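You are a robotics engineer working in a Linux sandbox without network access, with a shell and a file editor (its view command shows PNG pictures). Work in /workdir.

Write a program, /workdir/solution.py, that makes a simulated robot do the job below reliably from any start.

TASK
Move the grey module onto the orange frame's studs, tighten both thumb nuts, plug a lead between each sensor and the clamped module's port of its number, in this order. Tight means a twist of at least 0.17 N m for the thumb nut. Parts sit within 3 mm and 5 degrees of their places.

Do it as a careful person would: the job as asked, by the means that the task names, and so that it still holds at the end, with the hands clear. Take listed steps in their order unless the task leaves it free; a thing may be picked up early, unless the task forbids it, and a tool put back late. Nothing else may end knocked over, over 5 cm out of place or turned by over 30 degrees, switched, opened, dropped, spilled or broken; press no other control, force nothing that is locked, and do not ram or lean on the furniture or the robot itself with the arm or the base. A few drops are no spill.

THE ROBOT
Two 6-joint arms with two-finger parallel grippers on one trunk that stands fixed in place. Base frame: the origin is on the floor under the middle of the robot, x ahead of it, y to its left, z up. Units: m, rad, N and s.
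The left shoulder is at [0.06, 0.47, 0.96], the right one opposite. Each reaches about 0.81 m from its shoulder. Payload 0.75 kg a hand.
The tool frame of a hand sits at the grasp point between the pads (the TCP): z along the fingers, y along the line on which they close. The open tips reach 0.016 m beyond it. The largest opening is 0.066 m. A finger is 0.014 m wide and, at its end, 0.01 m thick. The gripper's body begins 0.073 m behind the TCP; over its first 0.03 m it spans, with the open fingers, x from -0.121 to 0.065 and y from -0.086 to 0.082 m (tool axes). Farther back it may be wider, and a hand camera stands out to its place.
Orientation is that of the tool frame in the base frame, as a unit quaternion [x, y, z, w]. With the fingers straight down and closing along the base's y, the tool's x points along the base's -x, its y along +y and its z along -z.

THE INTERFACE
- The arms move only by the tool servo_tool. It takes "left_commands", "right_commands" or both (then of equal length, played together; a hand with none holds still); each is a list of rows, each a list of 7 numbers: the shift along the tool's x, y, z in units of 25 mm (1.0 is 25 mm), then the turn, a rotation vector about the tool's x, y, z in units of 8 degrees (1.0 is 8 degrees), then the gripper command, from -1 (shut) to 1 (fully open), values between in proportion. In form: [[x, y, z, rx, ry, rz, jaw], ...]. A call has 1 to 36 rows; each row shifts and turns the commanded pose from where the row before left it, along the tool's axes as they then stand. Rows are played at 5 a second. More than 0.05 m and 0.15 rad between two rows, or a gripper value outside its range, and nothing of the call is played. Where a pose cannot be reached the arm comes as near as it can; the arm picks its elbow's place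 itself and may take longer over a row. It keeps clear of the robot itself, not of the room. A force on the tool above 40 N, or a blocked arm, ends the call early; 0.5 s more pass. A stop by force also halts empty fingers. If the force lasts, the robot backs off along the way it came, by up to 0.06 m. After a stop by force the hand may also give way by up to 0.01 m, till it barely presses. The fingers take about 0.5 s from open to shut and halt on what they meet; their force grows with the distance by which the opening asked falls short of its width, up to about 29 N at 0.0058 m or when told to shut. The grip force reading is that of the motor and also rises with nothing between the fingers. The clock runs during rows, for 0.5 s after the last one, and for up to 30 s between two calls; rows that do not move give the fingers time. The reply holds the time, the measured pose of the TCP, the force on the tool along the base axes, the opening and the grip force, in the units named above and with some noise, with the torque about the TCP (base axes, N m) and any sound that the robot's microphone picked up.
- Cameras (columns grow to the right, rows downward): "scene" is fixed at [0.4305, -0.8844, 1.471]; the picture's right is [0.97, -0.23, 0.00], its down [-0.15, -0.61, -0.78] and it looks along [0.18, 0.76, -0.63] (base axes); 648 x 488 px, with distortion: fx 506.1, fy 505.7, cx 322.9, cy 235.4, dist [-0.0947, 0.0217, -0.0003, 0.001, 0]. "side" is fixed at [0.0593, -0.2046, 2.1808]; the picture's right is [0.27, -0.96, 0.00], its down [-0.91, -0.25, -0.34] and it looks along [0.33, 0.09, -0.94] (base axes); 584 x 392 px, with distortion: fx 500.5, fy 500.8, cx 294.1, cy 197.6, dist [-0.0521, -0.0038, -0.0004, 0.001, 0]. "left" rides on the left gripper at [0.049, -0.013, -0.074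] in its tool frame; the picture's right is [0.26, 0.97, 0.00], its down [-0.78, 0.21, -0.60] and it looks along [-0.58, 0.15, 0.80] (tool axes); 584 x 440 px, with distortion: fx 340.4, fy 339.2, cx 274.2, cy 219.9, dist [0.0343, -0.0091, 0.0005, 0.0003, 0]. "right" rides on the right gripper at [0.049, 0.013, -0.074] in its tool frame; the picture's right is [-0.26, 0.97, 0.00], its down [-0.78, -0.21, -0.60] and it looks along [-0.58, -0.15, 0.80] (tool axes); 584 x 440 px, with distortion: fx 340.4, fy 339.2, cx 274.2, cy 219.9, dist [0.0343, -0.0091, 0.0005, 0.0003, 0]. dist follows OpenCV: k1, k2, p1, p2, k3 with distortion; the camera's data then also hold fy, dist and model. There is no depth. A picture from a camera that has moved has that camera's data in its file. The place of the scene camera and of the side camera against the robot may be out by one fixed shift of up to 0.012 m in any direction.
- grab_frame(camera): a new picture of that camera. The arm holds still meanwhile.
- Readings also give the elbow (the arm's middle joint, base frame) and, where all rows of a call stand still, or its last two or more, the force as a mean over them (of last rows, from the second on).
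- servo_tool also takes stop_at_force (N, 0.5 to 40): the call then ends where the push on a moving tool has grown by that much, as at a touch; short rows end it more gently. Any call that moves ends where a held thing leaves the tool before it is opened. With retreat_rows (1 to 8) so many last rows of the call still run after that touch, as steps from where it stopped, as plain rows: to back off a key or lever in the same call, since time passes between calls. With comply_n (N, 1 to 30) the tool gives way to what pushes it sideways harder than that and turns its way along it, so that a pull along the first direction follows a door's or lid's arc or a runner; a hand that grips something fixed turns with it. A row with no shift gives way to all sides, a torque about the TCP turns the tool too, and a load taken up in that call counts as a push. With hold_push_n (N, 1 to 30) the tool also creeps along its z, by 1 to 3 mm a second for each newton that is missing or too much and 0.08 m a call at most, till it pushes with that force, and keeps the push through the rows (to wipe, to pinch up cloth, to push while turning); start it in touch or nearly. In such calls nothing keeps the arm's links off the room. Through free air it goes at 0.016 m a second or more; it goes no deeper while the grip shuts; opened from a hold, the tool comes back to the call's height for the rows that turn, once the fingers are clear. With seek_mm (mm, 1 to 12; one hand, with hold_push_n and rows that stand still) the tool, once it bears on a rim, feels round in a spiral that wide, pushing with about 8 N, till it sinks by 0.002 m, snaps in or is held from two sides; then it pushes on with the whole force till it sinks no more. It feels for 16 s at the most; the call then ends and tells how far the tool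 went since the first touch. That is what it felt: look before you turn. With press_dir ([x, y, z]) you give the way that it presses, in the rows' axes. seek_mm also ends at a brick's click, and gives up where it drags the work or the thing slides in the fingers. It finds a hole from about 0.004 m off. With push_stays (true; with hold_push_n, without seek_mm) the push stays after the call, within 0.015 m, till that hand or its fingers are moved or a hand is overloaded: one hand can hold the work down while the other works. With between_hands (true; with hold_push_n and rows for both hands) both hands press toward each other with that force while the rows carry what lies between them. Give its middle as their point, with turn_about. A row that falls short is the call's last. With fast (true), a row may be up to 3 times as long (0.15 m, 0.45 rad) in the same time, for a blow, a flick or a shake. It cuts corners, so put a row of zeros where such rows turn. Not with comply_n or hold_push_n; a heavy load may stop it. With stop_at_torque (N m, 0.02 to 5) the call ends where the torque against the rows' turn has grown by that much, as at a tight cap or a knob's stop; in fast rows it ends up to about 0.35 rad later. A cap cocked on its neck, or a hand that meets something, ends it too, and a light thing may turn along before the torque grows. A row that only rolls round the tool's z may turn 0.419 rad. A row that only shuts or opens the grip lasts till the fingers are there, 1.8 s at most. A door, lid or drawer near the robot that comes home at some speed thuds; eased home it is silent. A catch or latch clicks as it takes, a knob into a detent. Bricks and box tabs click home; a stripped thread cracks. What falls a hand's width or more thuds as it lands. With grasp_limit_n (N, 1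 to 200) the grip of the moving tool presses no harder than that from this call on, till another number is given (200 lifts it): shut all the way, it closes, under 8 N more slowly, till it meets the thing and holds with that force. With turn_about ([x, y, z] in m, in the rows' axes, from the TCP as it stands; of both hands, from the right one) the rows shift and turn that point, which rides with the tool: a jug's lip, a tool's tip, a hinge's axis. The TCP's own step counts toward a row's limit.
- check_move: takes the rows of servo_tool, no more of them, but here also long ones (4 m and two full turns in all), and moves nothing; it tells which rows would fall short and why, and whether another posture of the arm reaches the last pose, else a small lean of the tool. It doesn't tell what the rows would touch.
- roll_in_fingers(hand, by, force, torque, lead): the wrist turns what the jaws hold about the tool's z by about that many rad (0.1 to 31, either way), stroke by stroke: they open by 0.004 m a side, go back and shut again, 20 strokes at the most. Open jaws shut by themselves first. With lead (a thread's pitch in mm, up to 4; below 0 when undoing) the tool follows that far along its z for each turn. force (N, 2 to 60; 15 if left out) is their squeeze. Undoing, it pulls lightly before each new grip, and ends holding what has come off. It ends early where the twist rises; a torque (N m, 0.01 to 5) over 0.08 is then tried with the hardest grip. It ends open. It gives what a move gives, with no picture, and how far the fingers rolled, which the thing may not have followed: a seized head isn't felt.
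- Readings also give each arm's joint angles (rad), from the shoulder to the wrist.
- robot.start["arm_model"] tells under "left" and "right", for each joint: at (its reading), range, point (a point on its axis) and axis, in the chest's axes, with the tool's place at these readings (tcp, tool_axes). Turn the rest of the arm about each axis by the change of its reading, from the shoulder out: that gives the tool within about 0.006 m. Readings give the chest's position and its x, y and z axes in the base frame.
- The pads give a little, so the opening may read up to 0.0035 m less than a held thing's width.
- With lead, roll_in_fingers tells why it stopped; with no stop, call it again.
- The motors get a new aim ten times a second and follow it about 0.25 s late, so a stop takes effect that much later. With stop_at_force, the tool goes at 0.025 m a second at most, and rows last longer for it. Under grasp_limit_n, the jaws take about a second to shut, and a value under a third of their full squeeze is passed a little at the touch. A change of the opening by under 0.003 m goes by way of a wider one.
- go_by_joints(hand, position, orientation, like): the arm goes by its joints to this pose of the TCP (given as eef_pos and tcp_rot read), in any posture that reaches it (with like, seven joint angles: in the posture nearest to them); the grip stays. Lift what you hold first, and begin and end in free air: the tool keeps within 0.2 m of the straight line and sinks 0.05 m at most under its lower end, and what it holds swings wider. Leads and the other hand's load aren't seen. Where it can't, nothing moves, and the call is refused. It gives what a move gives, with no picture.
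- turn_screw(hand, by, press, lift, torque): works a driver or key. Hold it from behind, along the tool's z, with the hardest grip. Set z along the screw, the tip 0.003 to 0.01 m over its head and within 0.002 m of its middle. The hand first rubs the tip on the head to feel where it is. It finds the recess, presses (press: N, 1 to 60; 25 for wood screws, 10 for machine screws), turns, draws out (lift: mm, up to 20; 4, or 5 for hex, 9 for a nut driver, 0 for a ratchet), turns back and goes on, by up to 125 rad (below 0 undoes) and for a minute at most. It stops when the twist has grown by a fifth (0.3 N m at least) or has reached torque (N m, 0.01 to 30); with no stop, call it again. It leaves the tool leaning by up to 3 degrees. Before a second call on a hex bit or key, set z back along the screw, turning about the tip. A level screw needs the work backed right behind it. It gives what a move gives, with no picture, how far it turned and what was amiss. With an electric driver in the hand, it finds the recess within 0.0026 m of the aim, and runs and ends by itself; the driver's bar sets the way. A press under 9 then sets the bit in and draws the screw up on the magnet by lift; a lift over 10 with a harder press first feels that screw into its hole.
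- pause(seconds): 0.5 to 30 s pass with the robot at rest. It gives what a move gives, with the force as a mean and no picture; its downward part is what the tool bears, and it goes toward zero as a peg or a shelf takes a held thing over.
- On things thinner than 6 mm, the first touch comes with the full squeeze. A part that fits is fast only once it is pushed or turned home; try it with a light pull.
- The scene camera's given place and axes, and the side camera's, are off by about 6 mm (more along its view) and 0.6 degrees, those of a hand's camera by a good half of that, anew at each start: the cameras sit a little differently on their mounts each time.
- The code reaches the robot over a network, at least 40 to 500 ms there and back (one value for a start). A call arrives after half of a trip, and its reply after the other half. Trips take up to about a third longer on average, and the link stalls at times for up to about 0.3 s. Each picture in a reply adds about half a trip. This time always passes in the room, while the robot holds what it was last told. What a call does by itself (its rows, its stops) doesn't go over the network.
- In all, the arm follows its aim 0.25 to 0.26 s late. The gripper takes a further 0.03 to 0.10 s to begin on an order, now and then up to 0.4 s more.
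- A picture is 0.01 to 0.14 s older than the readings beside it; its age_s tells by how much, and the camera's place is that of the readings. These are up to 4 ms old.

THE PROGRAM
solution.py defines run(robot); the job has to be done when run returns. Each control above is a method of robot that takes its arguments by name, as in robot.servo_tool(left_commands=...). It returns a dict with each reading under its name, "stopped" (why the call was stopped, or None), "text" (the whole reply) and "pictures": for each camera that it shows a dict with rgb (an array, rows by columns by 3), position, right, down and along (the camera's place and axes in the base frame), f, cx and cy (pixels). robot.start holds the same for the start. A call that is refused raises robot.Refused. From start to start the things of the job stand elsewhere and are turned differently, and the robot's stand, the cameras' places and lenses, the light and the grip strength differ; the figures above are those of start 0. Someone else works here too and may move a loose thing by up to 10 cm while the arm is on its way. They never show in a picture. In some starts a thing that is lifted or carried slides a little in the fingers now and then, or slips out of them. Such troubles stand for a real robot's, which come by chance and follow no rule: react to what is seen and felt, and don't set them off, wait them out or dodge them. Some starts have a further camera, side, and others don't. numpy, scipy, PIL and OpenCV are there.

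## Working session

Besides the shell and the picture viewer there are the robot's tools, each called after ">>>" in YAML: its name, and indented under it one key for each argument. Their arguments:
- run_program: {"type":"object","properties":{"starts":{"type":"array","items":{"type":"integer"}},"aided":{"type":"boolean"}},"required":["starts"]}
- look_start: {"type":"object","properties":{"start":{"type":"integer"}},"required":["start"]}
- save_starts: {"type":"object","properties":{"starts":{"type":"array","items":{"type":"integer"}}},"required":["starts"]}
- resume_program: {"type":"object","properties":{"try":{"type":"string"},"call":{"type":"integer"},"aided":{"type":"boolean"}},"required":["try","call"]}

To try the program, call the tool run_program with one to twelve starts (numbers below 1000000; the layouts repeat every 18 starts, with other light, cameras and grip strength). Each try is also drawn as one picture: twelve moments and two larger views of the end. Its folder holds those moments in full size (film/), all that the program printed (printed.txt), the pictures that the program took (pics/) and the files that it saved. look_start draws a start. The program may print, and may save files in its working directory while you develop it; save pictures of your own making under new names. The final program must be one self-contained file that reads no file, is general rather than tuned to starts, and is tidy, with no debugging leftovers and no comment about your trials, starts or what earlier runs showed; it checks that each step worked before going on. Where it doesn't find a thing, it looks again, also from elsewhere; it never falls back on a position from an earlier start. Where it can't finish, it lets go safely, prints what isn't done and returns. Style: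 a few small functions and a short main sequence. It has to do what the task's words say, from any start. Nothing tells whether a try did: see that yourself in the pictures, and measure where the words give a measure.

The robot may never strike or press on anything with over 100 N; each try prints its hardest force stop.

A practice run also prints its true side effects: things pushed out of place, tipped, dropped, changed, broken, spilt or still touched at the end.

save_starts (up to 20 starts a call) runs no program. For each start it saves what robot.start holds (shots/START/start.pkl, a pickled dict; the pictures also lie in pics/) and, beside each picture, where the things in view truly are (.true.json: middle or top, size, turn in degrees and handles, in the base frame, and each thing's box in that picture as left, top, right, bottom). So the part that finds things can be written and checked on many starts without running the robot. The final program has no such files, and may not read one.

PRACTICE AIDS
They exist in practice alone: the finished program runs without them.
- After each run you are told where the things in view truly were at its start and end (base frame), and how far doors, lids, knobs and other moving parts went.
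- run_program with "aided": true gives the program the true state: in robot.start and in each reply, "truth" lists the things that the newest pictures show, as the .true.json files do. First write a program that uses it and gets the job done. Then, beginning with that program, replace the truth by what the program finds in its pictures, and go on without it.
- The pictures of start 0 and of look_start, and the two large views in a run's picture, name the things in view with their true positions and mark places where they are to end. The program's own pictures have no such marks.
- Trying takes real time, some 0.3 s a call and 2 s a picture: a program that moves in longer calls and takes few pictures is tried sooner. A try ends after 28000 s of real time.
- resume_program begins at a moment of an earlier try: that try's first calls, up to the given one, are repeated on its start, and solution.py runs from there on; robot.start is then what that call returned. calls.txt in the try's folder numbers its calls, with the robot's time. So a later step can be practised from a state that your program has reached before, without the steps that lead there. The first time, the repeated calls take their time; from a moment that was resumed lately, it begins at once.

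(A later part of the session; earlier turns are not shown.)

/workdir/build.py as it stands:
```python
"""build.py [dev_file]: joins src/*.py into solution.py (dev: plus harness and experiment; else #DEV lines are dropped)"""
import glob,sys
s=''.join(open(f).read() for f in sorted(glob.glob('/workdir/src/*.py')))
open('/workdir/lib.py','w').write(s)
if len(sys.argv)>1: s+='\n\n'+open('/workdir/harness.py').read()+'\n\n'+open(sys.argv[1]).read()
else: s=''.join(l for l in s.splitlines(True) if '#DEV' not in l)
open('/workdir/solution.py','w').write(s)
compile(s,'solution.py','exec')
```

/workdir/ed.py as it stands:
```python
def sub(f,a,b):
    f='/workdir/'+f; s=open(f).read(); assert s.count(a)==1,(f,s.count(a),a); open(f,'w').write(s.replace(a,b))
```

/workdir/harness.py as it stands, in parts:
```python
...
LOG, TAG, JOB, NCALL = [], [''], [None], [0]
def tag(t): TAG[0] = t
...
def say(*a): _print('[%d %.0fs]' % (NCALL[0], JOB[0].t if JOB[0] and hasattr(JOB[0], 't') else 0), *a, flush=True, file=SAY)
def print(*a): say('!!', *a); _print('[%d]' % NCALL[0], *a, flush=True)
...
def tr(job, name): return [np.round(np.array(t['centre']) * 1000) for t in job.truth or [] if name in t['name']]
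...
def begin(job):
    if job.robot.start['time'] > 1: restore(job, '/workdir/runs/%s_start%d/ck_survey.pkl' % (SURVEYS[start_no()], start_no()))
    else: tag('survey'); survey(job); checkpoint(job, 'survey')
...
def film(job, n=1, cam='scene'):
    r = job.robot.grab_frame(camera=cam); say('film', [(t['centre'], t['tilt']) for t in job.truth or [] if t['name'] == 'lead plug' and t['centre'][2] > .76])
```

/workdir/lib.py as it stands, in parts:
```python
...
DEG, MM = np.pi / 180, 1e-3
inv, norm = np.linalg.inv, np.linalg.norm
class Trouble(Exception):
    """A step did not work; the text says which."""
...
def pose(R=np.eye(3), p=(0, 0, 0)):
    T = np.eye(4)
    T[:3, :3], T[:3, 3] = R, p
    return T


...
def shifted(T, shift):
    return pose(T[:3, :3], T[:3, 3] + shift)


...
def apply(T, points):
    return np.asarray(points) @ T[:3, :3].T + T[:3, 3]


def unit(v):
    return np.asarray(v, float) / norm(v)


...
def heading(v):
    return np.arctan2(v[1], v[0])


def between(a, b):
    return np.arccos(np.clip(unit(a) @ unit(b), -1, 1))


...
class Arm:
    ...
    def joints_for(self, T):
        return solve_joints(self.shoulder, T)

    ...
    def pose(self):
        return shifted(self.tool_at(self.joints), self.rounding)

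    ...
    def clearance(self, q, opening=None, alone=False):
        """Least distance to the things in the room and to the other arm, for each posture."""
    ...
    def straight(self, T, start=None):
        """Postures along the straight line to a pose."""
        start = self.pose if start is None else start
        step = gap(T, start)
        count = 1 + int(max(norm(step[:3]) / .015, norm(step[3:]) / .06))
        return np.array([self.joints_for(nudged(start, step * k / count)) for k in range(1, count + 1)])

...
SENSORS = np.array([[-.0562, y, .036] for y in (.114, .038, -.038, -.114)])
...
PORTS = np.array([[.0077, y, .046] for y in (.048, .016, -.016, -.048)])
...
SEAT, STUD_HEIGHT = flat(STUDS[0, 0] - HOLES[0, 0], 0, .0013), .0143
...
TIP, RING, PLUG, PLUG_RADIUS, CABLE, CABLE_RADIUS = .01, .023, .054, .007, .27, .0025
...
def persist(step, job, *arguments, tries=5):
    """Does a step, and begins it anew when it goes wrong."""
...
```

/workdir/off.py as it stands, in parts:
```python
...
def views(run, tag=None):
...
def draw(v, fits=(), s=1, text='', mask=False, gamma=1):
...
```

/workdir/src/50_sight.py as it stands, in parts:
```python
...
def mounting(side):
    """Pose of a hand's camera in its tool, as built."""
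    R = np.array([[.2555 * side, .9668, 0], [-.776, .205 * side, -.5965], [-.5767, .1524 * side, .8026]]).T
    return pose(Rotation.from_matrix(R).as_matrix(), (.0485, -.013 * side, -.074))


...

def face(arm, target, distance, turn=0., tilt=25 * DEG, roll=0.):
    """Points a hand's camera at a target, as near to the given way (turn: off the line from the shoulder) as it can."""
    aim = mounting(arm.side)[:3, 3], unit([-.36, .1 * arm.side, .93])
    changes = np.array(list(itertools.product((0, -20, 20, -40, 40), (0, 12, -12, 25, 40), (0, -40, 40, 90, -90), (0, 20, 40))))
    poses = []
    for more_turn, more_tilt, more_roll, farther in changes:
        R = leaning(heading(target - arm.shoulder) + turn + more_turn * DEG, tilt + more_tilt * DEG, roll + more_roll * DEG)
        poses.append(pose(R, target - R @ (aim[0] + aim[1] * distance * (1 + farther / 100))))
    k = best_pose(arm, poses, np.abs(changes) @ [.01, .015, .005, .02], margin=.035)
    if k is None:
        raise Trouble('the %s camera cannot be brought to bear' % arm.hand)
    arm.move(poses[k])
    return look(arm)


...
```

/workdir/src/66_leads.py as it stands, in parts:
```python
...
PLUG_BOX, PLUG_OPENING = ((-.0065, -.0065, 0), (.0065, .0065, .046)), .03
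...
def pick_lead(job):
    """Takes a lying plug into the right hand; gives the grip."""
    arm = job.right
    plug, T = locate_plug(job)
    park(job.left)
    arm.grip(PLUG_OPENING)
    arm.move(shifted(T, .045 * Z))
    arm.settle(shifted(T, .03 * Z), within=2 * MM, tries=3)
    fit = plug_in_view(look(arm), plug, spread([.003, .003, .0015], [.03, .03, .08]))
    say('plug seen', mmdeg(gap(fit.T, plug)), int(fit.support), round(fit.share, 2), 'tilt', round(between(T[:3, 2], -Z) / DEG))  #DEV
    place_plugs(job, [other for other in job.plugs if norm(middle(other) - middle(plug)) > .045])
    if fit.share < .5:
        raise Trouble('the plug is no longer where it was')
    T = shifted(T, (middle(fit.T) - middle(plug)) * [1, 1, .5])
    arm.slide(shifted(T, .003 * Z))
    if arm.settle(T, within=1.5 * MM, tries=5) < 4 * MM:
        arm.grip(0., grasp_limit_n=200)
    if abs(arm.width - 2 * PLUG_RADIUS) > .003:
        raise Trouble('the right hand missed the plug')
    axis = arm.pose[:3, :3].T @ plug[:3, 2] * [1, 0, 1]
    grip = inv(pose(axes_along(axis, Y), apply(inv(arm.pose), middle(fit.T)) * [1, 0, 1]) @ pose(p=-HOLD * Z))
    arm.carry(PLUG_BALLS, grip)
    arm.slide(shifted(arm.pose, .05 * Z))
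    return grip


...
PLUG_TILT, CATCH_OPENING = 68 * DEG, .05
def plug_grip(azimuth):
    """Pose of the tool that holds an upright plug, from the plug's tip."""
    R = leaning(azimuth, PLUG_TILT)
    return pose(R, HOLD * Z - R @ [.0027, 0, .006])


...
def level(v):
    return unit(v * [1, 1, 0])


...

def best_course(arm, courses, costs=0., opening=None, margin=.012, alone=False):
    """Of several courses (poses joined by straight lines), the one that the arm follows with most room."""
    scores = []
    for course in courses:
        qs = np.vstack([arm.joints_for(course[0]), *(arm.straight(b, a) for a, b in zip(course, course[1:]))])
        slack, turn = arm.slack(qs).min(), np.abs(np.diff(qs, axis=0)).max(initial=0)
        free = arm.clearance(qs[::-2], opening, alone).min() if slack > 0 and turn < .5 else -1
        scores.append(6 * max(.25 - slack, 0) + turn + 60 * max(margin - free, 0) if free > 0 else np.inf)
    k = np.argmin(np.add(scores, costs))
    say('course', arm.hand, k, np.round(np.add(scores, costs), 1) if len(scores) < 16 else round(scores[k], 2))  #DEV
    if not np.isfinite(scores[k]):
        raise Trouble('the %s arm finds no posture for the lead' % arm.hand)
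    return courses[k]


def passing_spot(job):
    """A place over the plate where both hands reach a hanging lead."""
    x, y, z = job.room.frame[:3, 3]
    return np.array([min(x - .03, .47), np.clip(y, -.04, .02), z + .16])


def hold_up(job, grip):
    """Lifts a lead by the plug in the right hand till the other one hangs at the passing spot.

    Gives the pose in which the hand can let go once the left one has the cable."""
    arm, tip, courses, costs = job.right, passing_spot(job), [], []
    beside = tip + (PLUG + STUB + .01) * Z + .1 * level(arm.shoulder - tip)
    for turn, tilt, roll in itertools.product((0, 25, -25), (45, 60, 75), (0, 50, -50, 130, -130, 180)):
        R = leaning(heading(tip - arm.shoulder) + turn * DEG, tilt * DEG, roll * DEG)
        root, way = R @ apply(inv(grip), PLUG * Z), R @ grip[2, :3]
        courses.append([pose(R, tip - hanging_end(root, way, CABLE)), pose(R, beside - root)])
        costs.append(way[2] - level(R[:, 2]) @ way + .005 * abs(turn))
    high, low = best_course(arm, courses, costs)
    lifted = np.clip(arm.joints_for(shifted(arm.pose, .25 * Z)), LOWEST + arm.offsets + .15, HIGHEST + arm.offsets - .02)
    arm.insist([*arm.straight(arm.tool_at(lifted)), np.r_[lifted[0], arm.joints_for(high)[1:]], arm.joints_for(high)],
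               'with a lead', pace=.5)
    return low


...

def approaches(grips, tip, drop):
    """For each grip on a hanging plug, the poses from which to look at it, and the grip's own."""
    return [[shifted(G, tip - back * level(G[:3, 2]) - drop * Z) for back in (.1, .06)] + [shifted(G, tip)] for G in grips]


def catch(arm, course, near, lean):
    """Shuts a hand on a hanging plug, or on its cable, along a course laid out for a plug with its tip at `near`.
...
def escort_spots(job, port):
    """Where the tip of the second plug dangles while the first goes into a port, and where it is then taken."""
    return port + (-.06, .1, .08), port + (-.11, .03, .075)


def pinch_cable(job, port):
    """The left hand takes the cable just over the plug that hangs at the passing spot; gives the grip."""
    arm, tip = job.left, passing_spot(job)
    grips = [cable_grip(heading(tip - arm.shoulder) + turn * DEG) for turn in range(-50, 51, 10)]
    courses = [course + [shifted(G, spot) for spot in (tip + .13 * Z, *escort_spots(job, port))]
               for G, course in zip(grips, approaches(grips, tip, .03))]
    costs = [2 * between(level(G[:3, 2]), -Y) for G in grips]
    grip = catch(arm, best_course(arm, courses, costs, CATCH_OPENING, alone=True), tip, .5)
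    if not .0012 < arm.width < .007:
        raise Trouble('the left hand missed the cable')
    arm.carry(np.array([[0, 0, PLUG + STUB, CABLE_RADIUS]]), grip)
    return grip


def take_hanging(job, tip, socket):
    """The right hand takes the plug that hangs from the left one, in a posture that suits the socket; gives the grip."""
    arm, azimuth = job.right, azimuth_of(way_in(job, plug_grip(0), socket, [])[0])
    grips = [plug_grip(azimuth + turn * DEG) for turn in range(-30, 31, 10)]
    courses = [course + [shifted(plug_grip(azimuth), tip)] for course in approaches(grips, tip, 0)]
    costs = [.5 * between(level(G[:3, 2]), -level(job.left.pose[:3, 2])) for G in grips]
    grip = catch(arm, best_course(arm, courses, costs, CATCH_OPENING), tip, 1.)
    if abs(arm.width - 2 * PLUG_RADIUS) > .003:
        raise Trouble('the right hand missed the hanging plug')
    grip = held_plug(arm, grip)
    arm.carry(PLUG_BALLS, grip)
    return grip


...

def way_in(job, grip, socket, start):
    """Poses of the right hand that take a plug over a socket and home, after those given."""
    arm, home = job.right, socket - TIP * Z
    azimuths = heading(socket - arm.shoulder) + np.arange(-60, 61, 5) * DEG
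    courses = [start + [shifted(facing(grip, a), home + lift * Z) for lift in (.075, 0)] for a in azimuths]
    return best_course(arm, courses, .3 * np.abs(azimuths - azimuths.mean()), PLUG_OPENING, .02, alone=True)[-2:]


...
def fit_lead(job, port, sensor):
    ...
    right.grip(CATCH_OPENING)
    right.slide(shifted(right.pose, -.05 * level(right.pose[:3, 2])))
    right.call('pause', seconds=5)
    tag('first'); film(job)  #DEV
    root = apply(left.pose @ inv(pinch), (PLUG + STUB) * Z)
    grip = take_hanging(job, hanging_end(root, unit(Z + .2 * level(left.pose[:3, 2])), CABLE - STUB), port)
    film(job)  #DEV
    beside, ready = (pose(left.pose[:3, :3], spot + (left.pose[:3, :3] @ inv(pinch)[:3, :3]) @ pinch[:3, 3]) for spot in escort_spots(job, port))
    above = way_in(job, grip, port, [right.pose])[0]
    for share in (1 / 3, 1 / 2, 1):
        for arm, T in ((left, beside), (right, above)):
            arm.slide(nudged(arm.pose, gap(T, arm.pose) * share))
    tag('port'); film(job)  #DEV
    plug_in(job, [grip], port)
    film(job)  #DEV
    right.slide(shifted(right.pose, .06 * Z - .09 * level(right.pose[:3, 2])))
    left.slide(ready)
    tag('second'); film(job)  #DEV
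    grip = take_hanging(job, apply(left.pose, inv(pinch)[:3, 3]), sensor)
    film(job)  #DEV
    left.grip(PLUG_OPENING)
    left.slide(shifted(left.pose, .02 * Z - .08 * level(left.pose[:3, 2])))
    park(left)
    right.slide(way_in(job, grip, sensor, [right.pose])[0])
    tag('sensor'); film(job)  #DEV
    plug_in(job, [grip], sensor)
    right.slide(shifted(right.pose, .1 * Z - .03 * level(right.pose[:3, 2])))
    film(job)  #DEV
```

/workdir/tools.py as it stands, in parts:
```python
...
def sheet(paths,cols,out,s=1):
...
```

>>> resume_program:
  try: "009_start4"
  call: 45
  aided: true

```text
start 4: the program ran to its end; ended at 304 s after 53 calls; force stops 0; side effects: mod lead2 b is still touched; picture: runs/028_start4/film.png
truly, at the start (base frame, m): small electronic module middle [0.314, 0.247, 0.763], turned -90.0 degrees; thumb nut middle [0.444, 0.385, 0.75], turned -88.0 degrees; thumb nut middle [0.54, 0.29, 0.75], turned -38.0 degrees; sensor lead middle [0.287, -0.363, 0.748]; lead plug middle [0.303, -0.273, 0.749], turned -22.0 degrees; lead plug middle [0.333, -0.285, 0.747], turned -37.0 degrees; sensor lead middle [0.42, -0.387, 0.743]; lead plug middle [0.396, -0.298, 0.747], turned 3.0 degrees; lead plug middle [0.437, -0.292, 0.747], turned 3.0 degrees; sensor lead middle [0.5, -0.366, 0.743]; lead plug middle [0.471, -0.275, 0.747], turned -178.0 degrees; lead plug middle [0.51, -0.271, 0.747], turned -175.0 degrees; sensor lead middle [0.574, -0.28, 0.743]; lead plug middle [0.61, -0.192, 0.747], turned 142.0 degrees; lead plug middle [0.643, -0.214, 0.747], turned 145.0 degrees
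truly, at the end (base frame, m): small electronic module middle [0.49, 0.001, 0.805], turned -90.0 degrees; thumb nut middle [0.444, 0.385, 0.75], turned -88.0 degrees; thumb nut middle [0.54, 0.29, 0.75], turned -38.0 degrees; sensor lead middle [0.287, -0.363, 0.748]; lead plug middle [0.303, -0.273, 0.749], turned -22.0 degrees; lead plug middle [0.333, -0.285, 0.747], turned -36.0 degrees; sensor lead middle [0.43, -0.011, 1.137]; lead plug middle [0.413, -0.002, 0.98], turned 56.0 degrees; lead plug middle [0.422, 0.006, 1.293], turned 62.0 degrees; sensor lead middle [0.5, -0.366, 0.743]; lead plug middle [0.471, -0.275, 0.747], turned -178.0 degrees; lead plug middle [0.51, -0.271, 0.747], turned -175.0 degrees; sensor lead middle [0.574, -0.28, 0.743]; lead plug middle [0.61, -0.192, 0.747], turned 142.0 degrees; lead plug middle [0.643, -0.214, 0.747], turned 145.0 degrees; leaflet middle [0.784, 0.156, 0.873], turned -82.0 degrees
[98] "solution.py", line 1715, in fit_lead
    pinch = pinch_cable(job, port)
  File "solution.py", line 1640, in pinch_cable
    grip = catch(arm, best_course(arm, courses, costs, CATCH_OPENING, alone=True), tip, .5)
  File "solution.py", line 1616, in catch
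    plug = find_hanging(arm, plug[:3, 3], half)
  File "solution.py", line 1600, in find_hanging
    raise Trouble('the %s camera does not see the plug hang still' % arm.hand)
<run_path>.Trouble: the left camera does not see the plug hang still

[98] cpu 17
```

```bash
cd /workdir; tail -22 runs/028_start4/say.txt | head -12 | cut -c1-250; cat > show.py <<'E'
import sys; from off import *
def show(run,tags=None,cols=3,s=1,pick=None,gamma=.8):
    V=[v for v in views(run) if not tags or v.e['tag'] in tags]
    if pick: V=[V[k] for k in pick if -len(V)<=k<len(V)]
    sheet([draw(v,text='%s %s %d'%(v.e['tag'],v.e['hand'],v.e['n']),gamma=gamma) for v in V],cols,'v/a.png',s); return V
def films(run,pick=None,cols=3,box=(0,0,648,488),s=1,out='v/b.png'):
    P=sorted(glob.glob('runs/%s/pics/*scene.png'%run))
    if pick: P=[P[k] for k in pick if -len(P)<=k<len(P)]
    ims=[]
    for p in P:
        im=cv2.imread(p)[box[1]:box[3],box[0]:box[2]].copy(); cv2.putText(im,p.split('/')[-1][:4],(5,20),0,.6,(0,255,255),2); ims.append(im)
    sheet(ims,cols,out,s)
E
ls runs/028_start4/pics | tail -8; python3 -c "
from show import *
V=[v for v in views('028_start4') if v.e['tag'] in('pick','pinch')]
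ims=[draw(v) for v in V[-5:]]+[cv2.imread(sorted(glob.glob('runs/028_start4/pics/*scene.png'))[-1])[:440,:584]]
sheet(ims,3,'v/a.png')"
```

```text
    ~~~~~~~~^^^^^^^^^^^^^^^^^^^^^^^^^^^^^^^^^^^^^^^^^^^^^^^^^^^^^^^^^^^^^^^^^^^^^^^^^^^^^^^^
  File "solution.py", line 1715, in fit_lead
    pinch = pinch_cable(job, port)
  File "solution.py", line 1640, in pinch_cable
    grip = catch(arm, best_course(arm, courses, costs, CATCH_OPENING, alone=True), tip, .5)
  File "solution.py", line 1616, in catch
    plug = find_hanging(arm, plug[:3, 3], half)
  File "solution.py", line 1600, in find_hanging
    raise Trouble('the %s camera does not see the plug hang still' % arm.hand)
<run_path>.Trouble: the left camera does not see the plug hang still

[98 304s] !! "solution.py", line 1715, in fit_lead
111_right.json
111_right.png
120_scene.json
120_scene.png
123_left.json
123_left.png
125_left.json
125_left.png
```

View /workdir/v/a.png

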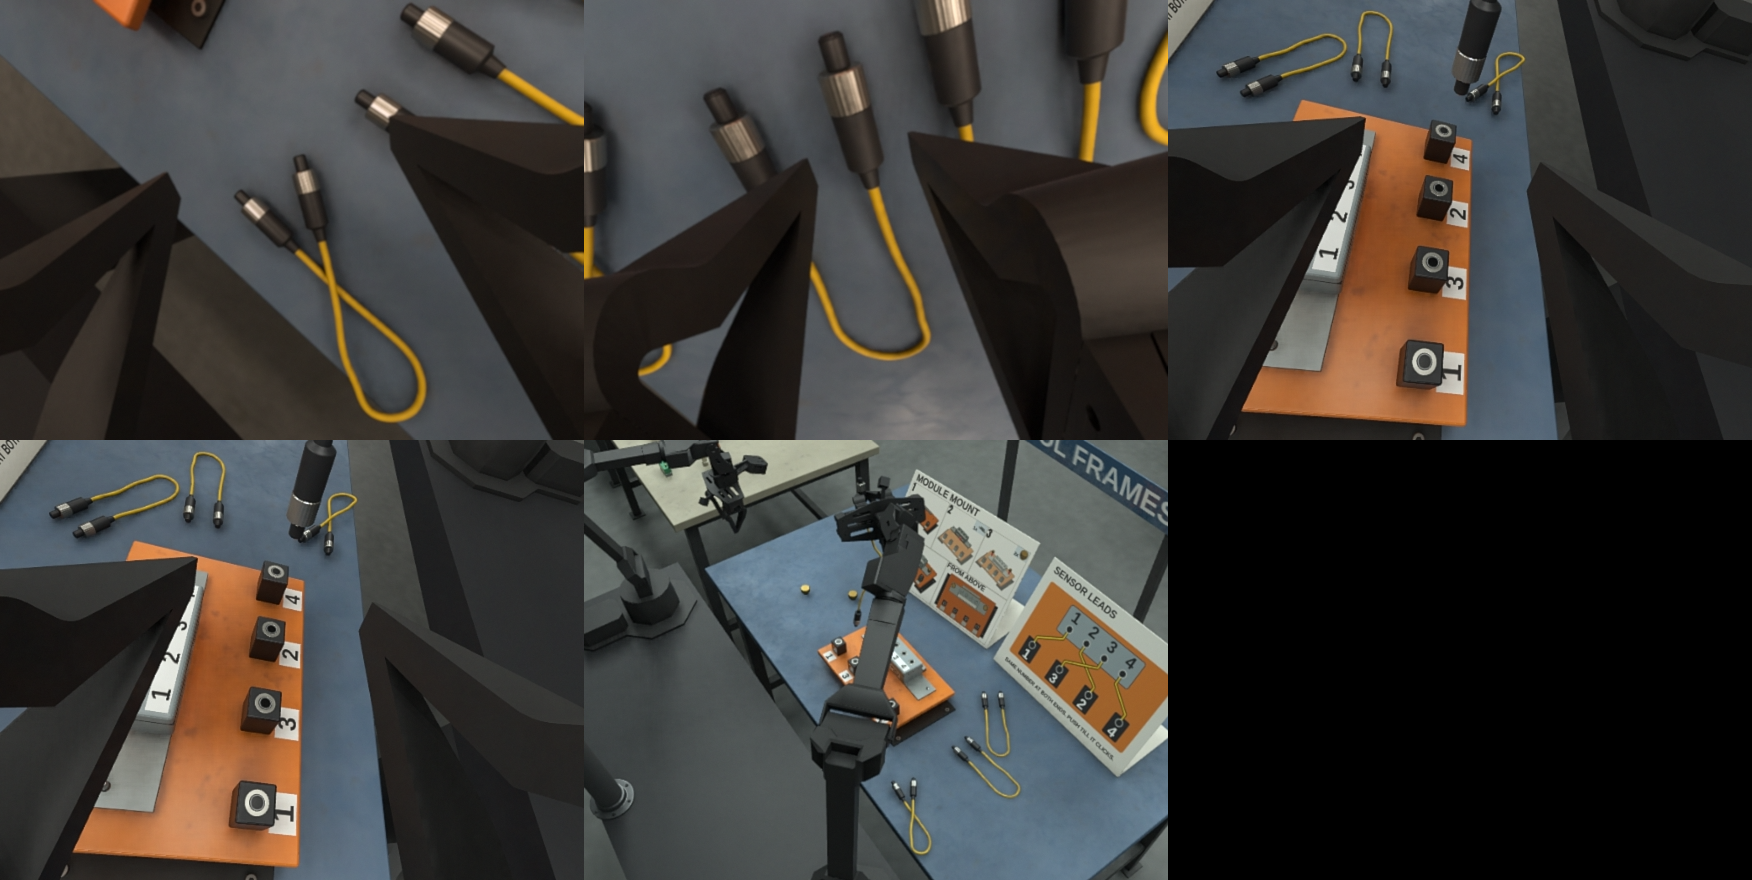

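```bash
cd /workdir && python3 - <<'E'
from ed import sub
f='src/66_leads.py'
sub('src/50_sight.py','''def face(arm, target, distance, turn=0., tilt=25 * DEG, roll=0.):
    """Points a hand's camera at a target, as near to the given way (turn: off the line from the shoulder) as it can."""
    aim = mounting(arm.side)[:3, 3], unit([-.36, .1 * arm.side, .93])
''','''def eyeing(arm, R, target, distance):
    """The tool's pose with axes R from which its camera sees a target just beyond the fingertips."""
    return pose(R, target - R @ (mounting(arm.side)[:3, 3] + unit([-.36, .1 * arm.side, .93]) * distance))


def face(arm, target, distance, turn=0., tilt=25 * DEG, roll=0.):
    """Points a hand's camera at a target, as near to the given way (turn: off the line from the shoulder) as it can."""
''')
sub('src/50_sight.py',"poses.append(pose(R, target - R @ (aim[0] + aim[1] * distance * (1 + farther / 100))))","poses.append(eyeing(arm, R, target, distance * (1 + farther / 100)))")
sub(f,'''def approaches(grips, tip, drop):
    """For each grip on a hanging plug, the poses from which to look at it, and the grip's own."""
    return [[shifted(G, tip - back * level(G[:3, 2]) - drop * Z) for back in (.1, .06)] + [shifted(G, tip)] for G in grips]
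''','''def approach(arm, grip, tip):
    """Two poses from which to look at a hanging plug, and that of the grip on it."""
    return [eyeing(arm, grip[:3, :3], tip + .04 * Z, distance) for distance in (.2, .135)] + [shifted(grip, tip)]
''')
sub(f,'''    courses = [course + [shifted(G, spot) for spot in (tip + .13 * Z, *escort_spots(job, port))]
               for G, course in zip(grips, approaches(grips, tip, .03))]
''','''    courses = [approach(arm, G, tip) + [shifted(G, spot) for spot in (tip + .13 * Z, *escort_spots(job, port))] for G in grips]
''')
s=open(f).read()
a=s.index("def best_course"); b=s.index("def passing_spot")
s=s[:a]+'''def course_costs(arm, courses, opening=None, margin=.012, alone=False):
    """What each course (poses joined by straight lines) costs in room and ease; infinite where it can't be followed."""
    costs = []
    for course in courses:
        qs = np.vstack([arm.joints_for(course[0]), *(arm.straight(b, a) for a, b in zip(course, course[1:]))])
        slack, turn = arm.slack(qs).min(), np.abs(np.diff(qs, axis=0)).max(initial=0)
        free = arm.clearance(qs[::-2], opening, alone).min() if slack > 0 and turn < .5 else -1
        costs.append(6 * max(.25 - slack, 0) + turn + 60 * max(margin - free, 0) if free > 0 else np.inf)
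    return np.array(costs)


def cheapest(courses, costs):
    say('course', np.argmin(costs), np.round(costs, 1) if len(costs) < 16 else round(min(costs), 2))  #DEV
    if not np.isfinite(min(costs)):
        raise Trouble('no posture suits the lead')
    return courses[np.argmin(costs)]


'''+s[b:]
a=s.index("def take_hanging"); b=s.index("    if abs(arm.width - 2 * PLUG_RADIUS) > .003:\n        raise Trouble('the right hand missed the hanging")
s=s[:a]+'''def take_hanging(job, tip, socket):
    """The right hand takes the plug that hangs from the left one, in a posture that suits the socket; gives the grip."""
    arm = job.right
    courses = [approach(arm, plug_grip(heading(tip - arm.shoulder) + turn * DEG), tip) for turn in range(-60, 61, 10)]
    ways, onward = ways_in(job, plug_grip(0), socket, [])
    ends, starts = (np.array([arm.joints_for(T) for T in poses]) for poses in ([c[-1] for c in courses], [w[0] for w in ways]))
    change = np.abs(ends[:, None] - starts).max(2)
    costs = course_costs(arm, courses, CATCH_OPENING) + np.where(change < 1, onward + .5 * change, np.inf).min(1)
    costs += [.3 * between(level(course[-1][:3, 2]), -level(job.left.pose[:3, 2])) for course in courses]
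    grip = catch(arm, cheapest(courses, costs), tip, 1.)
'''+s[b:]
open(f,'w').write(s)
sub(f,"high, low = best_course(arm, courses, costs)","high, low = cheapest(courses, course_costs(arm, courses) + costs)")
sub(f,"best_course(arm, courses, costs, CATCH_OPENING, alone=True), tip, .5)","cheapest(courses, course_costs(arm, courses, CATCH_OPENING, alone=True) + costs), tip, .5)")
sub(f,'''def way_in(job, grip, socket, start):
    """Poses of the right hand that take a plug over a socket and home, after those given."""''','''def ways_in(job, grip, socket, start):
    """Courses of the right hand that take a plug from the start over a socket and home, and their costs."""''')
sub(f,"    return best_course(arm, courses, .3 * np.abs(azimuths - azimuths.mean()), PLUG_OPENING, .02, alone=True)[-2:]","    return courses, course_costs(arm, courses, PLUG_OPENING, .02, alone=True) + .3 * np.abs(azimuths - azimuths.mean())")
sub(f,"way_in(job, grip, port, [right.pose])[0]","cheapest(*ways_in(job, grip, port, [right.pose]))[1]")
sub(f,"way_in(job, grip, sensor, [right.pose])[0]","cheapest(*ways_in(job, grip, sensor, [right.pose]))[1]")
E
time python3 mock.py '[9,0,3,8,5]' 2>&1 | cut -c1-220
cat > e13.py <<'E'
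_find_hanging = find_hanging
def find_hanging(arm, near, half):
    try: return _find_hanging(arm, near, half)
    except Trouble as e:
        job = JOB[0]; print('USING TRUTH', TAG[0], e); film(job)
        t = min((t for t in job.truth if t['name'] == 'lead plug'), key=lambda t: norm(t['centre'] - near))
        return pose(p=t['centre'] + job.shift - .027 * Z)
def experiment(job):
    begin(job); tag('module'); persist(mount_module, job)
    job.shift = apply(job.room.frame @ SEAT, .023 * Z) - tr(job, 'module')[0] / 1000; say('shift', job.shift * 1000)
    for n, k in enumerate((0, 2)):
        fit_lead(job, apply(job.room.frame @ SEAT, PORTS[n]), apply(job.room.frame, SENSORS[k]))
E
python3 build.py e13.py
```

```text
 9 1 [59, 33] second/l(0.50 124 13) 
 9 2 [62, 65]  
 9 3 [65, 19] pick/r(0.05 2 99) second/l(0.41 68 12) 
 9 4 [73, 64]  
 0 1 [61, 26] second/l(0.49 124 10) 
 0 2 [64, 66]  
 0 3 [72, 21] second/l(0.38 68 12) 
 0 4 [79, 60]  
 3 1 [60, 71]  
 3 2 [88, 70]  
 3 3 [85, 21] pick/r(0.04 2 99) second/l(0.34 68 12) 
 3 4 [88, 68]  
 8 1 [24, 36]  
 8 2 [92, 10] second/l(0.36 81 12) 
 8 3 [84, 21] second/l(0.33 68 11) 
 8 4 [87, 83]  
 5 1 [30, 42]  
 5 2 [93, 18]  
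 5 3 [86, 23]  
 5 4 [88, 92]  
real	0m49.275s
user	0m48.357s
sys	0m0.710s
```

>>> run_program:
  starts: [4,9,3,11]
  aided: true

```text
start 4: the program ran to its end; ended at 858 s after 448 calls; force stops 0; side effects: none; picture: runs/029_start4/film.png
truly, at the start (base frame, m): small electronic module middle [0.314, 0.247, 0.763], turned -90.0 degrees; thumb nut middle [0.444, 0.385, 0.75], turned -88.0 degrees; thumb nut middle [0.54, 0.29, 0.75], turned -38.0 degrees; sensor lead middle [0.287, -0.363, 0.748]; lead plug middle [0.303, -0.273, 0.749], turned -22.0 degrees; lead plug middle [0.333, -0.285, 0.747], turned -37.0 degrees; sensor lead middle [0.42, -0.387, 0.743]; lead plug middle [0.396, -0.298, 0.747], turned 3.0 degrees; lead plug middle [0.437, -0.292, 0.747], turned 3.0 degrees; sensor lead middle [0.5, -0.366, 0.743]; lead plug middle [0.471, -0.275, 0.747], turned -178.0 degrees; lead plug middle [0.51, -0.271, 0.747], turned -175.0 degrees; sensor lead middle [0.574, -0.28, 0.743]; lead plug middle [0.61, -0.192, 0.747], turned 142.0 degrees; lead plug middle [0.643, -0.214, 0.747], turned 145.0 degrees
truly, at the end (base frame, m): small electronic module middle [0.489, -0.001, 0.805], turned -90.0 degrees; thumb nut middle [0.444, 0.385, 0.75], turned -88.0 degrees; thumb nut middle [0.54, 0.29, 0.75], turned -38.0 degrees; sensor lead middle [0.391, 0.096, 0.862]; lead plug middle [0.394, 0.114, 0.835], turned -100.0 degrees; lead plug middle [0.394, 0.083, 0.789], turned -124.0 degrees; sensor lead middle [0.398, -0.061, 0.864]; lead plug middle [0.394, -0.038, 0.835], turned 81.0 degrees; lead plug middle [0.367, -0.014, 0.794], turned -148.0 degrees; sensor lead middle [0.5, -0.366, 0.743]; lead plug middle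 [0.471, -0.275, 0.747], turned -178.0 degrees; lead plug middle [0.51, -0.271, 0.747], turned -175.0 degrees; sensor lead middle [0.574, -0.28, 0.743]; lead plug middle [0.61, -0.192, 0.747], turned 142.0 degrees; lead plug middle [0.643, -0.214, 0.747], turned 145.0 degrees
[43] CHECKPOINT survey call 43
[54] mount_module: a part slipped out of the left hand
[137] USING TRUTH first the right camera does not see the plug hang still
[142] USING TRUTH first the right camera does not see the plug hang still
[185] USING TRUTH second the right camera does not see the plug hang still
[190] USING TRUTH second the right camera does not see the plug hang still
[265] USING TRUTH first the right camera does not see the plug hang still
[270] USING TRUTH first the right camera does not see the plug hang still
[410] USING TRUTH second the right camera does not see the plug hang still
[419] USING TRUTH second the right camera does not see the plug hang still
[448] cpu 85

start 9: the program ran to its end; ended at 846 s after 340 calls; force stops 0; side effects: none; picture: runs/029_start9/film.png
truly, at the start (base frame, m): small electronic module middle [0.463, 0.308, 0.763], turned -88.0 degrees; thumb nut middle [0.529, 0.237, 0.75], turned -65.0 degrees; thumb nut middle [0.64, 0.264, 0.75], turned 108.0 degrees; sensor lead middle [0.434, -0.359, 0.743]; lead plug middle [0.406, -0.268, 0.747], turned -179.0 degrees; lead plug middle [0.446, -0.264, 0.747], turned -176.0 degrees; sensor lead middle [0.491, -0.326, 0.743]; lead plug middle [0.484, -0.231, 0.747], turned 168.0 degrees; lead plug middle [0.524, -0.237, 0.747], turned 171.0 degrees; sensor lead middle [0.569, -0.333, 0.743]; lead plug middle [0.562, -0.238, 0.747], turned 168.0 degrees; lead plug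 middle [0.602, -0.244, 0.747], turned 171.0 degrees; sensor lead middle [0.663, -0.322, 0.743]; lead plug middle [0.661, -0.227, 0.747], turned 165.0 degrees; lead plug middle [0.7, -0.235, 0.747], turned 168.0 degrees
truly, at the end (base frame, m): small electronic module middle [0.59, -0.001, 0.805], turned -90.0 degrees; thumb nut middle [0.529, 0.237, 0.75], turned -65.0 degrees; thumb nut middle [0.64, 0.264, 0.75], turned 108.0 degrees; sensor lead middle [0.521, 0.047, 0.905]; lead plug middle [0.494, 0.112, 0.836], turned -162.0 degrees; lead plug middle [0.598, 0.047, 0.846], turned -151.0 degrees; sensor lead middle [0.503, -0.051, 0.87]; lead plug middle [0.58, 0.009, 0.835], turned -79.0 degrees; lead plug middle [0.494, -0.038, 0.835], turned -13.0 degrees; sensor lead middle [0.569, -0.333, 0.743]; lead plug middle [0.562, -0.238, 0.747], turned 168.0 degrees; lead plug middle [0.602, -0.244, 0.747], turned 171.0 degrees; sensor lead middle [0.663, -0.322, 0.743]; lead plug middle [0.661, -0.227, 0.747], turned 165.0 degrees; lead plug middle [0.7, -0.235, 0.747], turned 168.0 degrees; wiring chart middle [0.849, -0.266, 0.873], turned -87.0 degrees
[43] CHECKPOINT survey call 43
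[169] USING TRUTH second the right camera does not see the plug hang still
[180] USING TRUTH second the right camera does not see the plug hang still
[304] USING TRUTH second the right camera does not see the plug hang still
[309] USING TRUTH second the right camera does not see the plug hang still
[340] cpu 75

start 3: the program ran to its end; ended at 823 s after 394 calls; force stops 0; side effects: none; picture: runs/029_start3/film.png
truly, at the start (base frame, m): small electronic module middle [0.403, 0.197, 0.763], turned -105.0 degrees; thumb nut middle [0.529, 0.221, 0.75], turned -42.0 degrees; thumb nut middle [0.499, 0.16, 0.75], turned -100.0 degrees; sensor lead middle [0.4, -0.476, 0.745]; lead plug middle [0.345, -0.396, 0.747], turned -159.0 degrees; lead plug middle [0.373, -0.39, 0.748], turned -81.0 degrees; sensor lead middle [0.439, -0.424, 0.747]; lead plug middle [0.425, -0.332, 0.747], turned -4.0 degrees; lead plug middle [0.463, -0.332, 0.747], turned -4.0 degrees; sensor lead middle [0.543, -0.427, 0.743]; lead plug middle [0.531, -0.333, 0.747], turned 171.0 degrees; lead plug middle [0.571, -0.337, 0.747], turned 174.0 degrees; sensor lead middle [0.698, -0.34, 0.743]; lead plug middle [0.658, -0.254, 0.747], turned -171.0 degrees; lead plug middle [0.697, -0.245, 0.747], turned -168.0 degrees
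truly, at the end (base frame, m): small electronic module middle [0.539, -0.101, 0.805], turned -90.0 degrees; thumb nut middle [0.529, 0.221, 0.75], turned -42.0 degrees; thumb nut middle [0.499, 0.16, 0.75], turned -100.0 degrees; sensor lead middle [0.576, -0.376, 0.743]; lead plug middle [0.589, -0.479, 0.748], turned -2.0 degrees; lead plug middle [0.553, -0.456, 0.748], turned -177.0 degrees; sensor lead middle [0.458, -0.014, 0.872]; lead plug middle [0.486, -0.045, 0.789], turned 65.0 degrees; lead plug middle [0.444, 0.014, 0.835], turned 27.0 degrees; sensor lead middle [0.454, -0.158, 0.864]; lead plug middle [0.443, -0.139, 0.835], turned 124.0 degrees; lead plug middle [0.426, -0.117, 0.793], turned 137.0 degrees; sensor lead middle [0.698, -0.34, 0.743]; lead plug middle [0.658, -0.254, 0.748], turned 16.0 degrees; lead plug middle [0.697, -0.245, 0.747], turned -168.0 degrees
[45] CHECKPOINT survey call 45
[147] USING TRUTH pinch the left camera does not see the plug hang still
[171] USING TRUTH first the right camera does not see the plug hang still
[176] USING TRUTH first the right camera does not see the plug hang still
[221] USING TRUTH second the right camera does not see the plug hang still
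[309] USING TRUTH first the right camera does not see the plug hang still
[314] USING TRUTH first the right camera does not see the plug hang still
[355] USING TRUTH second the right camera does not see the plug hang still
[394] cpu 85

start 11: the program ran to its end; ended at 724 s after 343 calls; force stops 0; side effects: none; picture: runs/029_start11/film.png
truly, at the start (base frame, m): small electronic module middle [0.364, 0.373, 0.763], turned -84.0 degrees; thumb nut middle [0.467, 0.38, 0.75], turned 92.0 degrees; thumb nut middle [0.451, 0.295, 0.75], turned -77.0 degrees; sensor lead middle [0.307, -0.282, 0.743]; lead plug middle [0.305, -0.187, 0.747], turned 165.0 degrees; lead plug middle [0.344, -0.195, 0.747], turned 168.0 degrees; sensor lead middle [0.403, -0.284, 0.743]; lead plug middle [0.396, -0.19, 0.747], turned 167.0 degrees; lead plug middle [0.436, -0.196, 0.747], turned 170.0 degrees; sensor lead middle [0.531, -0.29, 0.743]; lead plug middle [0.479, -0.211, 0.747], turned -163.0 degrees; lead plug middle [0.517, -0.196, 0.747], turned -160.0 degrees; sensor lead middle [0.616, -0.178, 0.743]; lead plug middle [0.593, -0.086, 0.747], turned 178.0 degrees; lead plug middle [0.633, -0.084, 0.747], turned -179.0 degrees
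truly, at the end (base frame, m): small electronic module middle [0.49, 0.049, 0.805], turned -90.0 degrees; thumb nut middle [0.467, 0.38, 0.75], turned 92.0 degrees; thumb nut middle [0.451, 0.295, 0.75], turned -77.0 degrees; sensor lead middle [0.422, 0.063, 0.856]; lead plug middle [0.437, 0.113, 0.797], turned -180.0 degrees; lead plug middle [0.497, 0.096, 0.846], turned -155.0 degrees; sensor lead middle [0.457, 0.128, 0.875]; lead plug middle [0.498, 0.065, 0.845], turned 33.0 degrees; lead plug middle [0.446, 0.085, 0.797], turned 16.0 degrees; sensor lead middle [0.531, -0.29, 0.743]; lead plug middle [0.479, -0.211, 0.747], turned -163.0 degrees; lead plug middle [0.517, -0.196, 0.747], turned -160.0 degrees; sensor lead middle [0.616, -0.178, 0.743]; lead plug middle [0.593, -0.086, 0.747], turned 178.0 degrees; lead plug middle [0.633, -0.084, 0.747], turned -179.0 degrees
[43] CHECKPOINT survey call 43
[125] USING TRUTH first the right camera does not see the plug hang still
[254] USING TRUTH first the right camera does not see the plug hang still
[299] USING TRUTH second the right camera does not see the plug hang still
[310] USING TRUTH second the right camera does not see the plug hang still
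[343] cpu 74
```

```bash
cd /workdir; sed -n '/shift/,$p' runs/029_start9/say.txt | sed 's/array//g' | grep -v UNSETT | cut -c1-210 | head -95
```

```text
[75 263s] shift [ 6.38 -3.37  0.1 ]
[78 280s] plugs [[450.0, -273.0, 746.0], [488.0, -240.0, 746.0]] [np.float64(0.16), np.float64(0.17)]
[84 296s] plug seen [-0.7  0.3 -0.6 -0.1 -0.   0.2] 66 0.86 tilt 0
[88 302s] course 52 -0.18
[93 334s] film [([0.473, 0.038, 0.974], 6), ([0.478, -0.027, 1.275], 130)]
[93 334s] course 1 [1.5 0.2 0.4 0.9 2.7 inf inf inf 3.2 3.1 4.4]
[96 342s] hanging left [(66, np.float64(0.92)), (41, np.float64(0.59))] (([13.17, 30.46,  0.29]), ([-0.08, -0.09,  0.99]), [('true', ([-5.9,  6.1,  6.1]), 5, 'est', 7)])
[98 345s] hanging left [(66, np.float64(0.92)), (66, np.float64(0.92))] (([13.92, 32.79,  5.22]), ([-0.08, -0.06,  0.99]), [('true', ([-6.7,  2.9,  1.1]), 5, 'est', 6)])
[100 349s] hanging left [(59, np.float64(0.83))] (([13.15, 34.56,  5.21]), ([-0.08, -0.06,  0.99]), [('true', ([-6. ,  2.3,  1.1]), 5, 'est', 6)])
[102 352s] hanging left [(59, np.float64(0.82)), (60, np.float64(0.83)), (59, np.float64(0.83)), (61, np.float64(0.86)), (62, np.float64(0.86))] (([-0.43,  0.95,  0.81]), ([-0.08, -0.05,  1.  ]), [('true', ([-5
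[104 356s] hanging left [(62, np.float64(0.85)), (61, np.float64(0.85)), (42, np.float64(0.59)), (61, np.float64(0.86)), (64, np.float64(0.89)), (62, np.float64(0.86))] (([-0.61,  0.02,  0.5 ]), ([-0.08, -0.05,
[109 365s] caught left 0.0027
[110 365s] film [([0.477, 0.032, 0.974], 7), ([0.478, -0.025, 1.274], 130)]
[114 381s] film [([0.473, 0.038, 1.106], 12), ([0.422, -0.059, 1.061], 130)]
[118 392s] film [([0.472, 0.037, 1.106], 11), ([0.467, -0.003, 0.99], 40)]
[118 392s] course 10 [2.5 2.3 2.2 2.3 2.4 3.6 inf 3.6 2.3 2.1 2.  2.1 2.2]
[122 404s] hanging right [(48, np.float64(0.64)), (70, np.float64(0.92)), (57, np.float64(0.76)), (56, np.float64(0.74))] (([-29.91,  13.7 ,   8.03]), ([0.6 , 0.15, 0.78]), [('true', ([-6.1, -9.8,  2.4]), 42, '
[124 408s] hanging right [(45, np.float64(0.61)), (72, np.float64(0.95)), (55, np.float64(0.73)), (59, np.float64(0.79))] (([-26.13,  14.74,   7.83]), ([0.59, 0.14, 0.79]), [('true', ([ -6.6, -12.6,   2.3]), 42
[126 413s] hanging right [(49, np.float64(0.62)), (67, np.float64(0.87)), (53, np.float64(0.73)), (56, np.float64(0.77)), (54, np.float64(0.76))] (([ 1.48, -9.23, -0.16]), ([0.56, 0.22, 0.8 ]), [('true', ([-7.2
[128 416s] hanging right [(65, np.float64(0.87)), (49, np.float64(0.7)), (49, np.float64(0.7)), (49, np.float64(0.7))] (([ 1.62, -9.51, -0.46]), ([0.56, 0.22, 0.8 ]), [('true', ([-7.3, -5.3,  1.6]), 42, 'est', 
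[132 429s] caught right 0.0135
[133 429s] held plug [ 4.   0.  -2.4  0.  -0.5 -0.1] 23 0.38 0.0135 [('true', ([-4.1, -1.3,  2.3]), 37, 'est', 34)]
[134 429s] film [([0.472, 0.036, 1.105], 11), ([0.463, -0.011, 0.988], 37)]
[134 429s] course 15 1.56
[141 448s] film [([0.535, 0.152, 0.938], 12), ([0.597, 0.043, 0.923], 9)]
[143 452s] held plug [ 3.8 -0.7 -7.7  0.2  9.5 -0.5] 46 0.7 0.0134 [('true', ([-4.9,  2.6,  2.2]), 9, 'est', 10)]
[152 465s] push 8 [0.07 0.72 2.56] [-8.9 -7.4 14.1]
[153 466s] servo_tool {} | heard: snap
[153 466s] push 12 [-0.52  0.37 -1.61] [ 4.2  4.6 10.3]
[154 467s] push 16 [-1.29 -0.56 -1.78] [10.3 11.6  8.1]
[155 468s] push 20 [-1.61 -0.91 -1.87] [-3.8 -3.4 21.1]
[156 468s] peck [0. 0.] at [-1.61 -0.91 -1.87] True
[160 475s] film [([0.533, 0.152, 0.934], 11), ([0.597, 0.046, 0.845], 3)]
[163 485s] film [([0.485, 0.082, 0.931], 9), ([0.597, 0.046, 0.845], 3)]
[163 485s] course 3 [inf 3.3 1.8 1.4 1.6 2.9 inf 3.1 1.7 1.4 1.7 3.  inf]
[167 503s] hanging right [] False
[169 506s] hanging right [] False
[169 506s] !! USING TRUTH second the right camera does not see the plug hang still
[170 506s] film [([0.483, 0.082, 0.933], 9), ([0.597, 0.046, 0.845], 2)]
[172 512s] hanging right [(71, np.float64(0.95))] (([-2.7 ,  4.46,  1.3 ]), ([ 0.06, -0.14,  0.99]), [('true', ([-5.4,  2.8, -0.1]), 8, 'est', 9)])
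[174 516s] hanging right [] False
[176 520s] hanging right [(71, np.float64(0.94))] (([-1.38,  4.45,  1.26]), ([ 0.07, -0.14,  0.99]), [('true', ([-5.9,  2.7, -0. ]), 9, 'est', 9)])
[178 523s] hanging right [] False
[180 527s] hanging right [] False
[180 527s] !! USING TRUTH second the right camera does not see the plug hang still
[181 527s] film [([0.483, 0.082, 0.934], 9), ([0.597, 0.047, 0.845], 2)]
[185 535s] caught right 0.0135
[186 535s] held plug [-1.9 -0.3  1.   0.1 -0.2 -0.3] 43 0.78 0.0135 [('true', ([-5.9,  3.5, -0.5]), 1, 'est', 1)]
[187 535s] film [([0.486, 0.08, 0.935], 1), ([0.597, 0.047, 0.845], 2)]
[190 546s] course 8 0.95
[192 549s] film [([0.496, 0.113, 0.908], 1), ([0.597, 0.047, 0.845], 2)]
[194 552s] held plug [ 0.1 -0.  -0.3  0.1  0.3 -0.2] 44 0.81 0.0134 [('true', ([-5.2,  2.7,  0.1]), 1, 'est', 0)]
[205 565s] servo_tool {} | heard: snap
[205 565s] push 8 [-0.71  0.5   1.33] [-6.8 -9.5 14.8]
[206 566s] push 12 [-0.59  0.59  1.33] [1.2 4.8 9.7]
[207 567s] push 16 [-0.8   0.6   1.31] [ 1.   1.3 14.2]
[208 568s] push 20 [-0.75  0.77  1.11] [-5.2 -8.2 24.3]
[209 568s] peck [0. 0.] at [-0.75  0.77  1.11] True
[214 578s] film [([0.494, 0.114, 0.835], 1), ([0.597, 0.047, 0.845], 2)]
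[216 585s] plugs [[527.0, -248.0, 745.0], [487.0, -243.0, 746.0]] [np.float64(0.2), np.float64(0.01)]
[222 596s] plug seen [-0.4  2.3 -0.5 -0.3  0.  -0.1] 62 0.81 tilt 0
[226 602s] course 52 -0.19
[231 634s] film [([0.494, 0.114, 0.835], 1), ([0.597, 0.047, 0.845], 2), ([0.479, -0.029, 1.272], 129), ([0.475, 0.014, 0.982], 7)]
[231 634s] course 1 [1.5 0.2 0.4 0.9 2.7 inf inf inf 3.  3.  4.4]
[234 642s] hanging left [(64, np.float64(0.9)), (58, np.float64(0.8)), (44, np.float64(0.61))] (([ 8.9 ,  8.89, 10.73]), ([-0.06,  0.08,  1.  ]), [('true', ([-5.4,  5.1,  4.6]), 7, 'est', 5)])
[236 645s] hanging left [(63, np.float64(0.89)), (57, np.float64(0.8)), (50, np.float64(0.69))] (([9.01, 7.28, 9.24]), ([-0.05,  0.07,  1.  ]), [('true', ([-5.6,  6.9,  6.1]), 7, 'est', 5)])
[238 649s] hanging left [(43, np.float64(0.6)), (43, np.float64(0.61)), (51, np.float64(0.72)), (43, np.float64(0.6))] (([0.97, 6.58, 3.54]), ([-0.08,  0.02,  1.  ]), [('true', ([-5.8,  1.6,  2.5]), 7, 'est', 5
[240 653s] hanging left [(59, np.float64(0.84)), (46, np.float64(0.67)), (58, np.float64(0.84)), (45, np.float64(0.64))] (([0.16, 2.73, 2.72]), ([-0.06,  0.08,  1.  ]), [('true', ([-5.6,  3.9,  3.4]), 7, 'est',
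[244 660s] caught left 0.0029
[245 660s] film [([0.494, 0.114, 0.835], 1), ([0.597, 0.047, 0.845], 2), ([0.478, -0.028, 1.274], 129), ([0.478, 0.014, 0.985], 11)]
[249 676s] film [([0.494, 0.114, 0.835], 1), ([0.597, 0.047, 0.845], 2), ([0.42, -0.081, 1.07], 129), ([0.474, 0.009, 1.114], 13)]
[253 687s] film [([0.494, 0.114, 0.835], 1), ([0.597, 0.047, 0.845], 2), ([0.433, 0.001, 1.003], 35), ([0.473, 0.008, 1.115], 13)]
[253 687s] course 10 [2.6 2.5 2.3 2.3 2.4 3.6 inf 3.  1.7 1.5 1.4 1.5 1.6]
[257 700s] hanging right [] False
[259 703s] hanging right [(49, np.float64(0.62))] (([-32.23,  39.95,  14.09]), ([0.1 , 0.17, 0.98]), [('true', ([-5.2,  0.3,  0.4]), 31, 'est', 11)])
[261 706s] hanging right [(48, np.float64(0.6))] (([-31.81,  38.28,  14.05]), ([0.1 , 0.16, 0.98]), [('true', ([-5.5,  1.2,  0.4]), 31, 'est', 11)])
[263 712s] hanging right [(51, np.float64(0.68)), (52, np.float64(0.69)), (51, np.float64(0.68)), (51, np.float64(0.68)), (54, np.float64(0.72))] (([ 0.76, -7.5 ,  1.99]), ([0.04, 0.19, 0.98]), [('true', ([-4.7
[265 716s] hanging right [(48, np.float64(0.64)), (48, np.float64(0.64)), (52, np.float64(0.7)), (54, np.float64(0.71)), (55, np.float64(0.73))] (([ 0.56, -8.07,  1.99]), ([0.05, 0.19, 0.98]), [('true', ([-4.6,
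[269 725s] caught right 0.0135
[270 725s] held plug [-3.7  0.   3.1  0.  -3.1 -0.1] 27 0.49 0.0135 [('true', ([-4.8,  5.5, -2.1]), 31, 'est', 8)]
[271 725s] film [([0.494, 0.114, 0.835], 1), ([0.597, 0.047, 0.845], 2), ([0.444, 0.011, 1.004], 31), ([0.474, 0.008, 1.114], 13)]
[271 725s] course 17 0.96
[278 743s] film [([0.494, 0.114, 0.835], 1), ([0.597, 0.047, 0.845], 2), ([0.6, 0.02, 0.919], 23), ([0.541, 0.116, 0.937], 12)]
[280 746s] held plug [ 2.7 -0.2 -2.3  0.1  3.2 -0.3] 24 0.41 0.0135 [('true', ([-1.9,  7.8,  0.3]), 23, 'est', 3)]
[288 756s] push 8 [-0.28  1.66  4.47] [ 6.   4.3 11.5]
[289 757s] push 12 [-0.07  1.92  4.07] [ 1.7  0.9 15.5]
[290 758s] push 16 [0.02 1.96 4.09] [ 7.9  7.3 15.2]
[291 759s] push 20 [-0.14  2.09  3.79] [ 4.2  4.6 23. ]
[292 759s] peck [0. 0.] at [-0.14  2.09  3.79] True
[296 766s] film [([0.494, 0.114, 0.835], 1), ([0.597, 0.047, 0.845], 1), ([0.598, 0.02, 0.851], 10), ([0.541, 0.12, 0.933], 10)]
[299 776s] film [([0.494, 0.114, 0.835], 1), ([0.597, 0.047, 0.845], 1), ([0.597, 0.019, 0.851], 9), ([0.499, 0.055, 0.937], 14)]
[299 776s] course 9 [inf 2.1 1.1 1.  1.1 2.2 inf 2.1 1.  0.8 0.8 1.3 inf]
[302 779s] hanging right [] False
[304 783s] hanging right [] False
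[304 783s] !! USING TRUTH second the right camera does not see the plug hang still
```

```bash
cd /workdir && python3 -c "
from show import *
films('029_start9',range(0,12),4,(130,20,570,400))"
```

```text
(no output)
```

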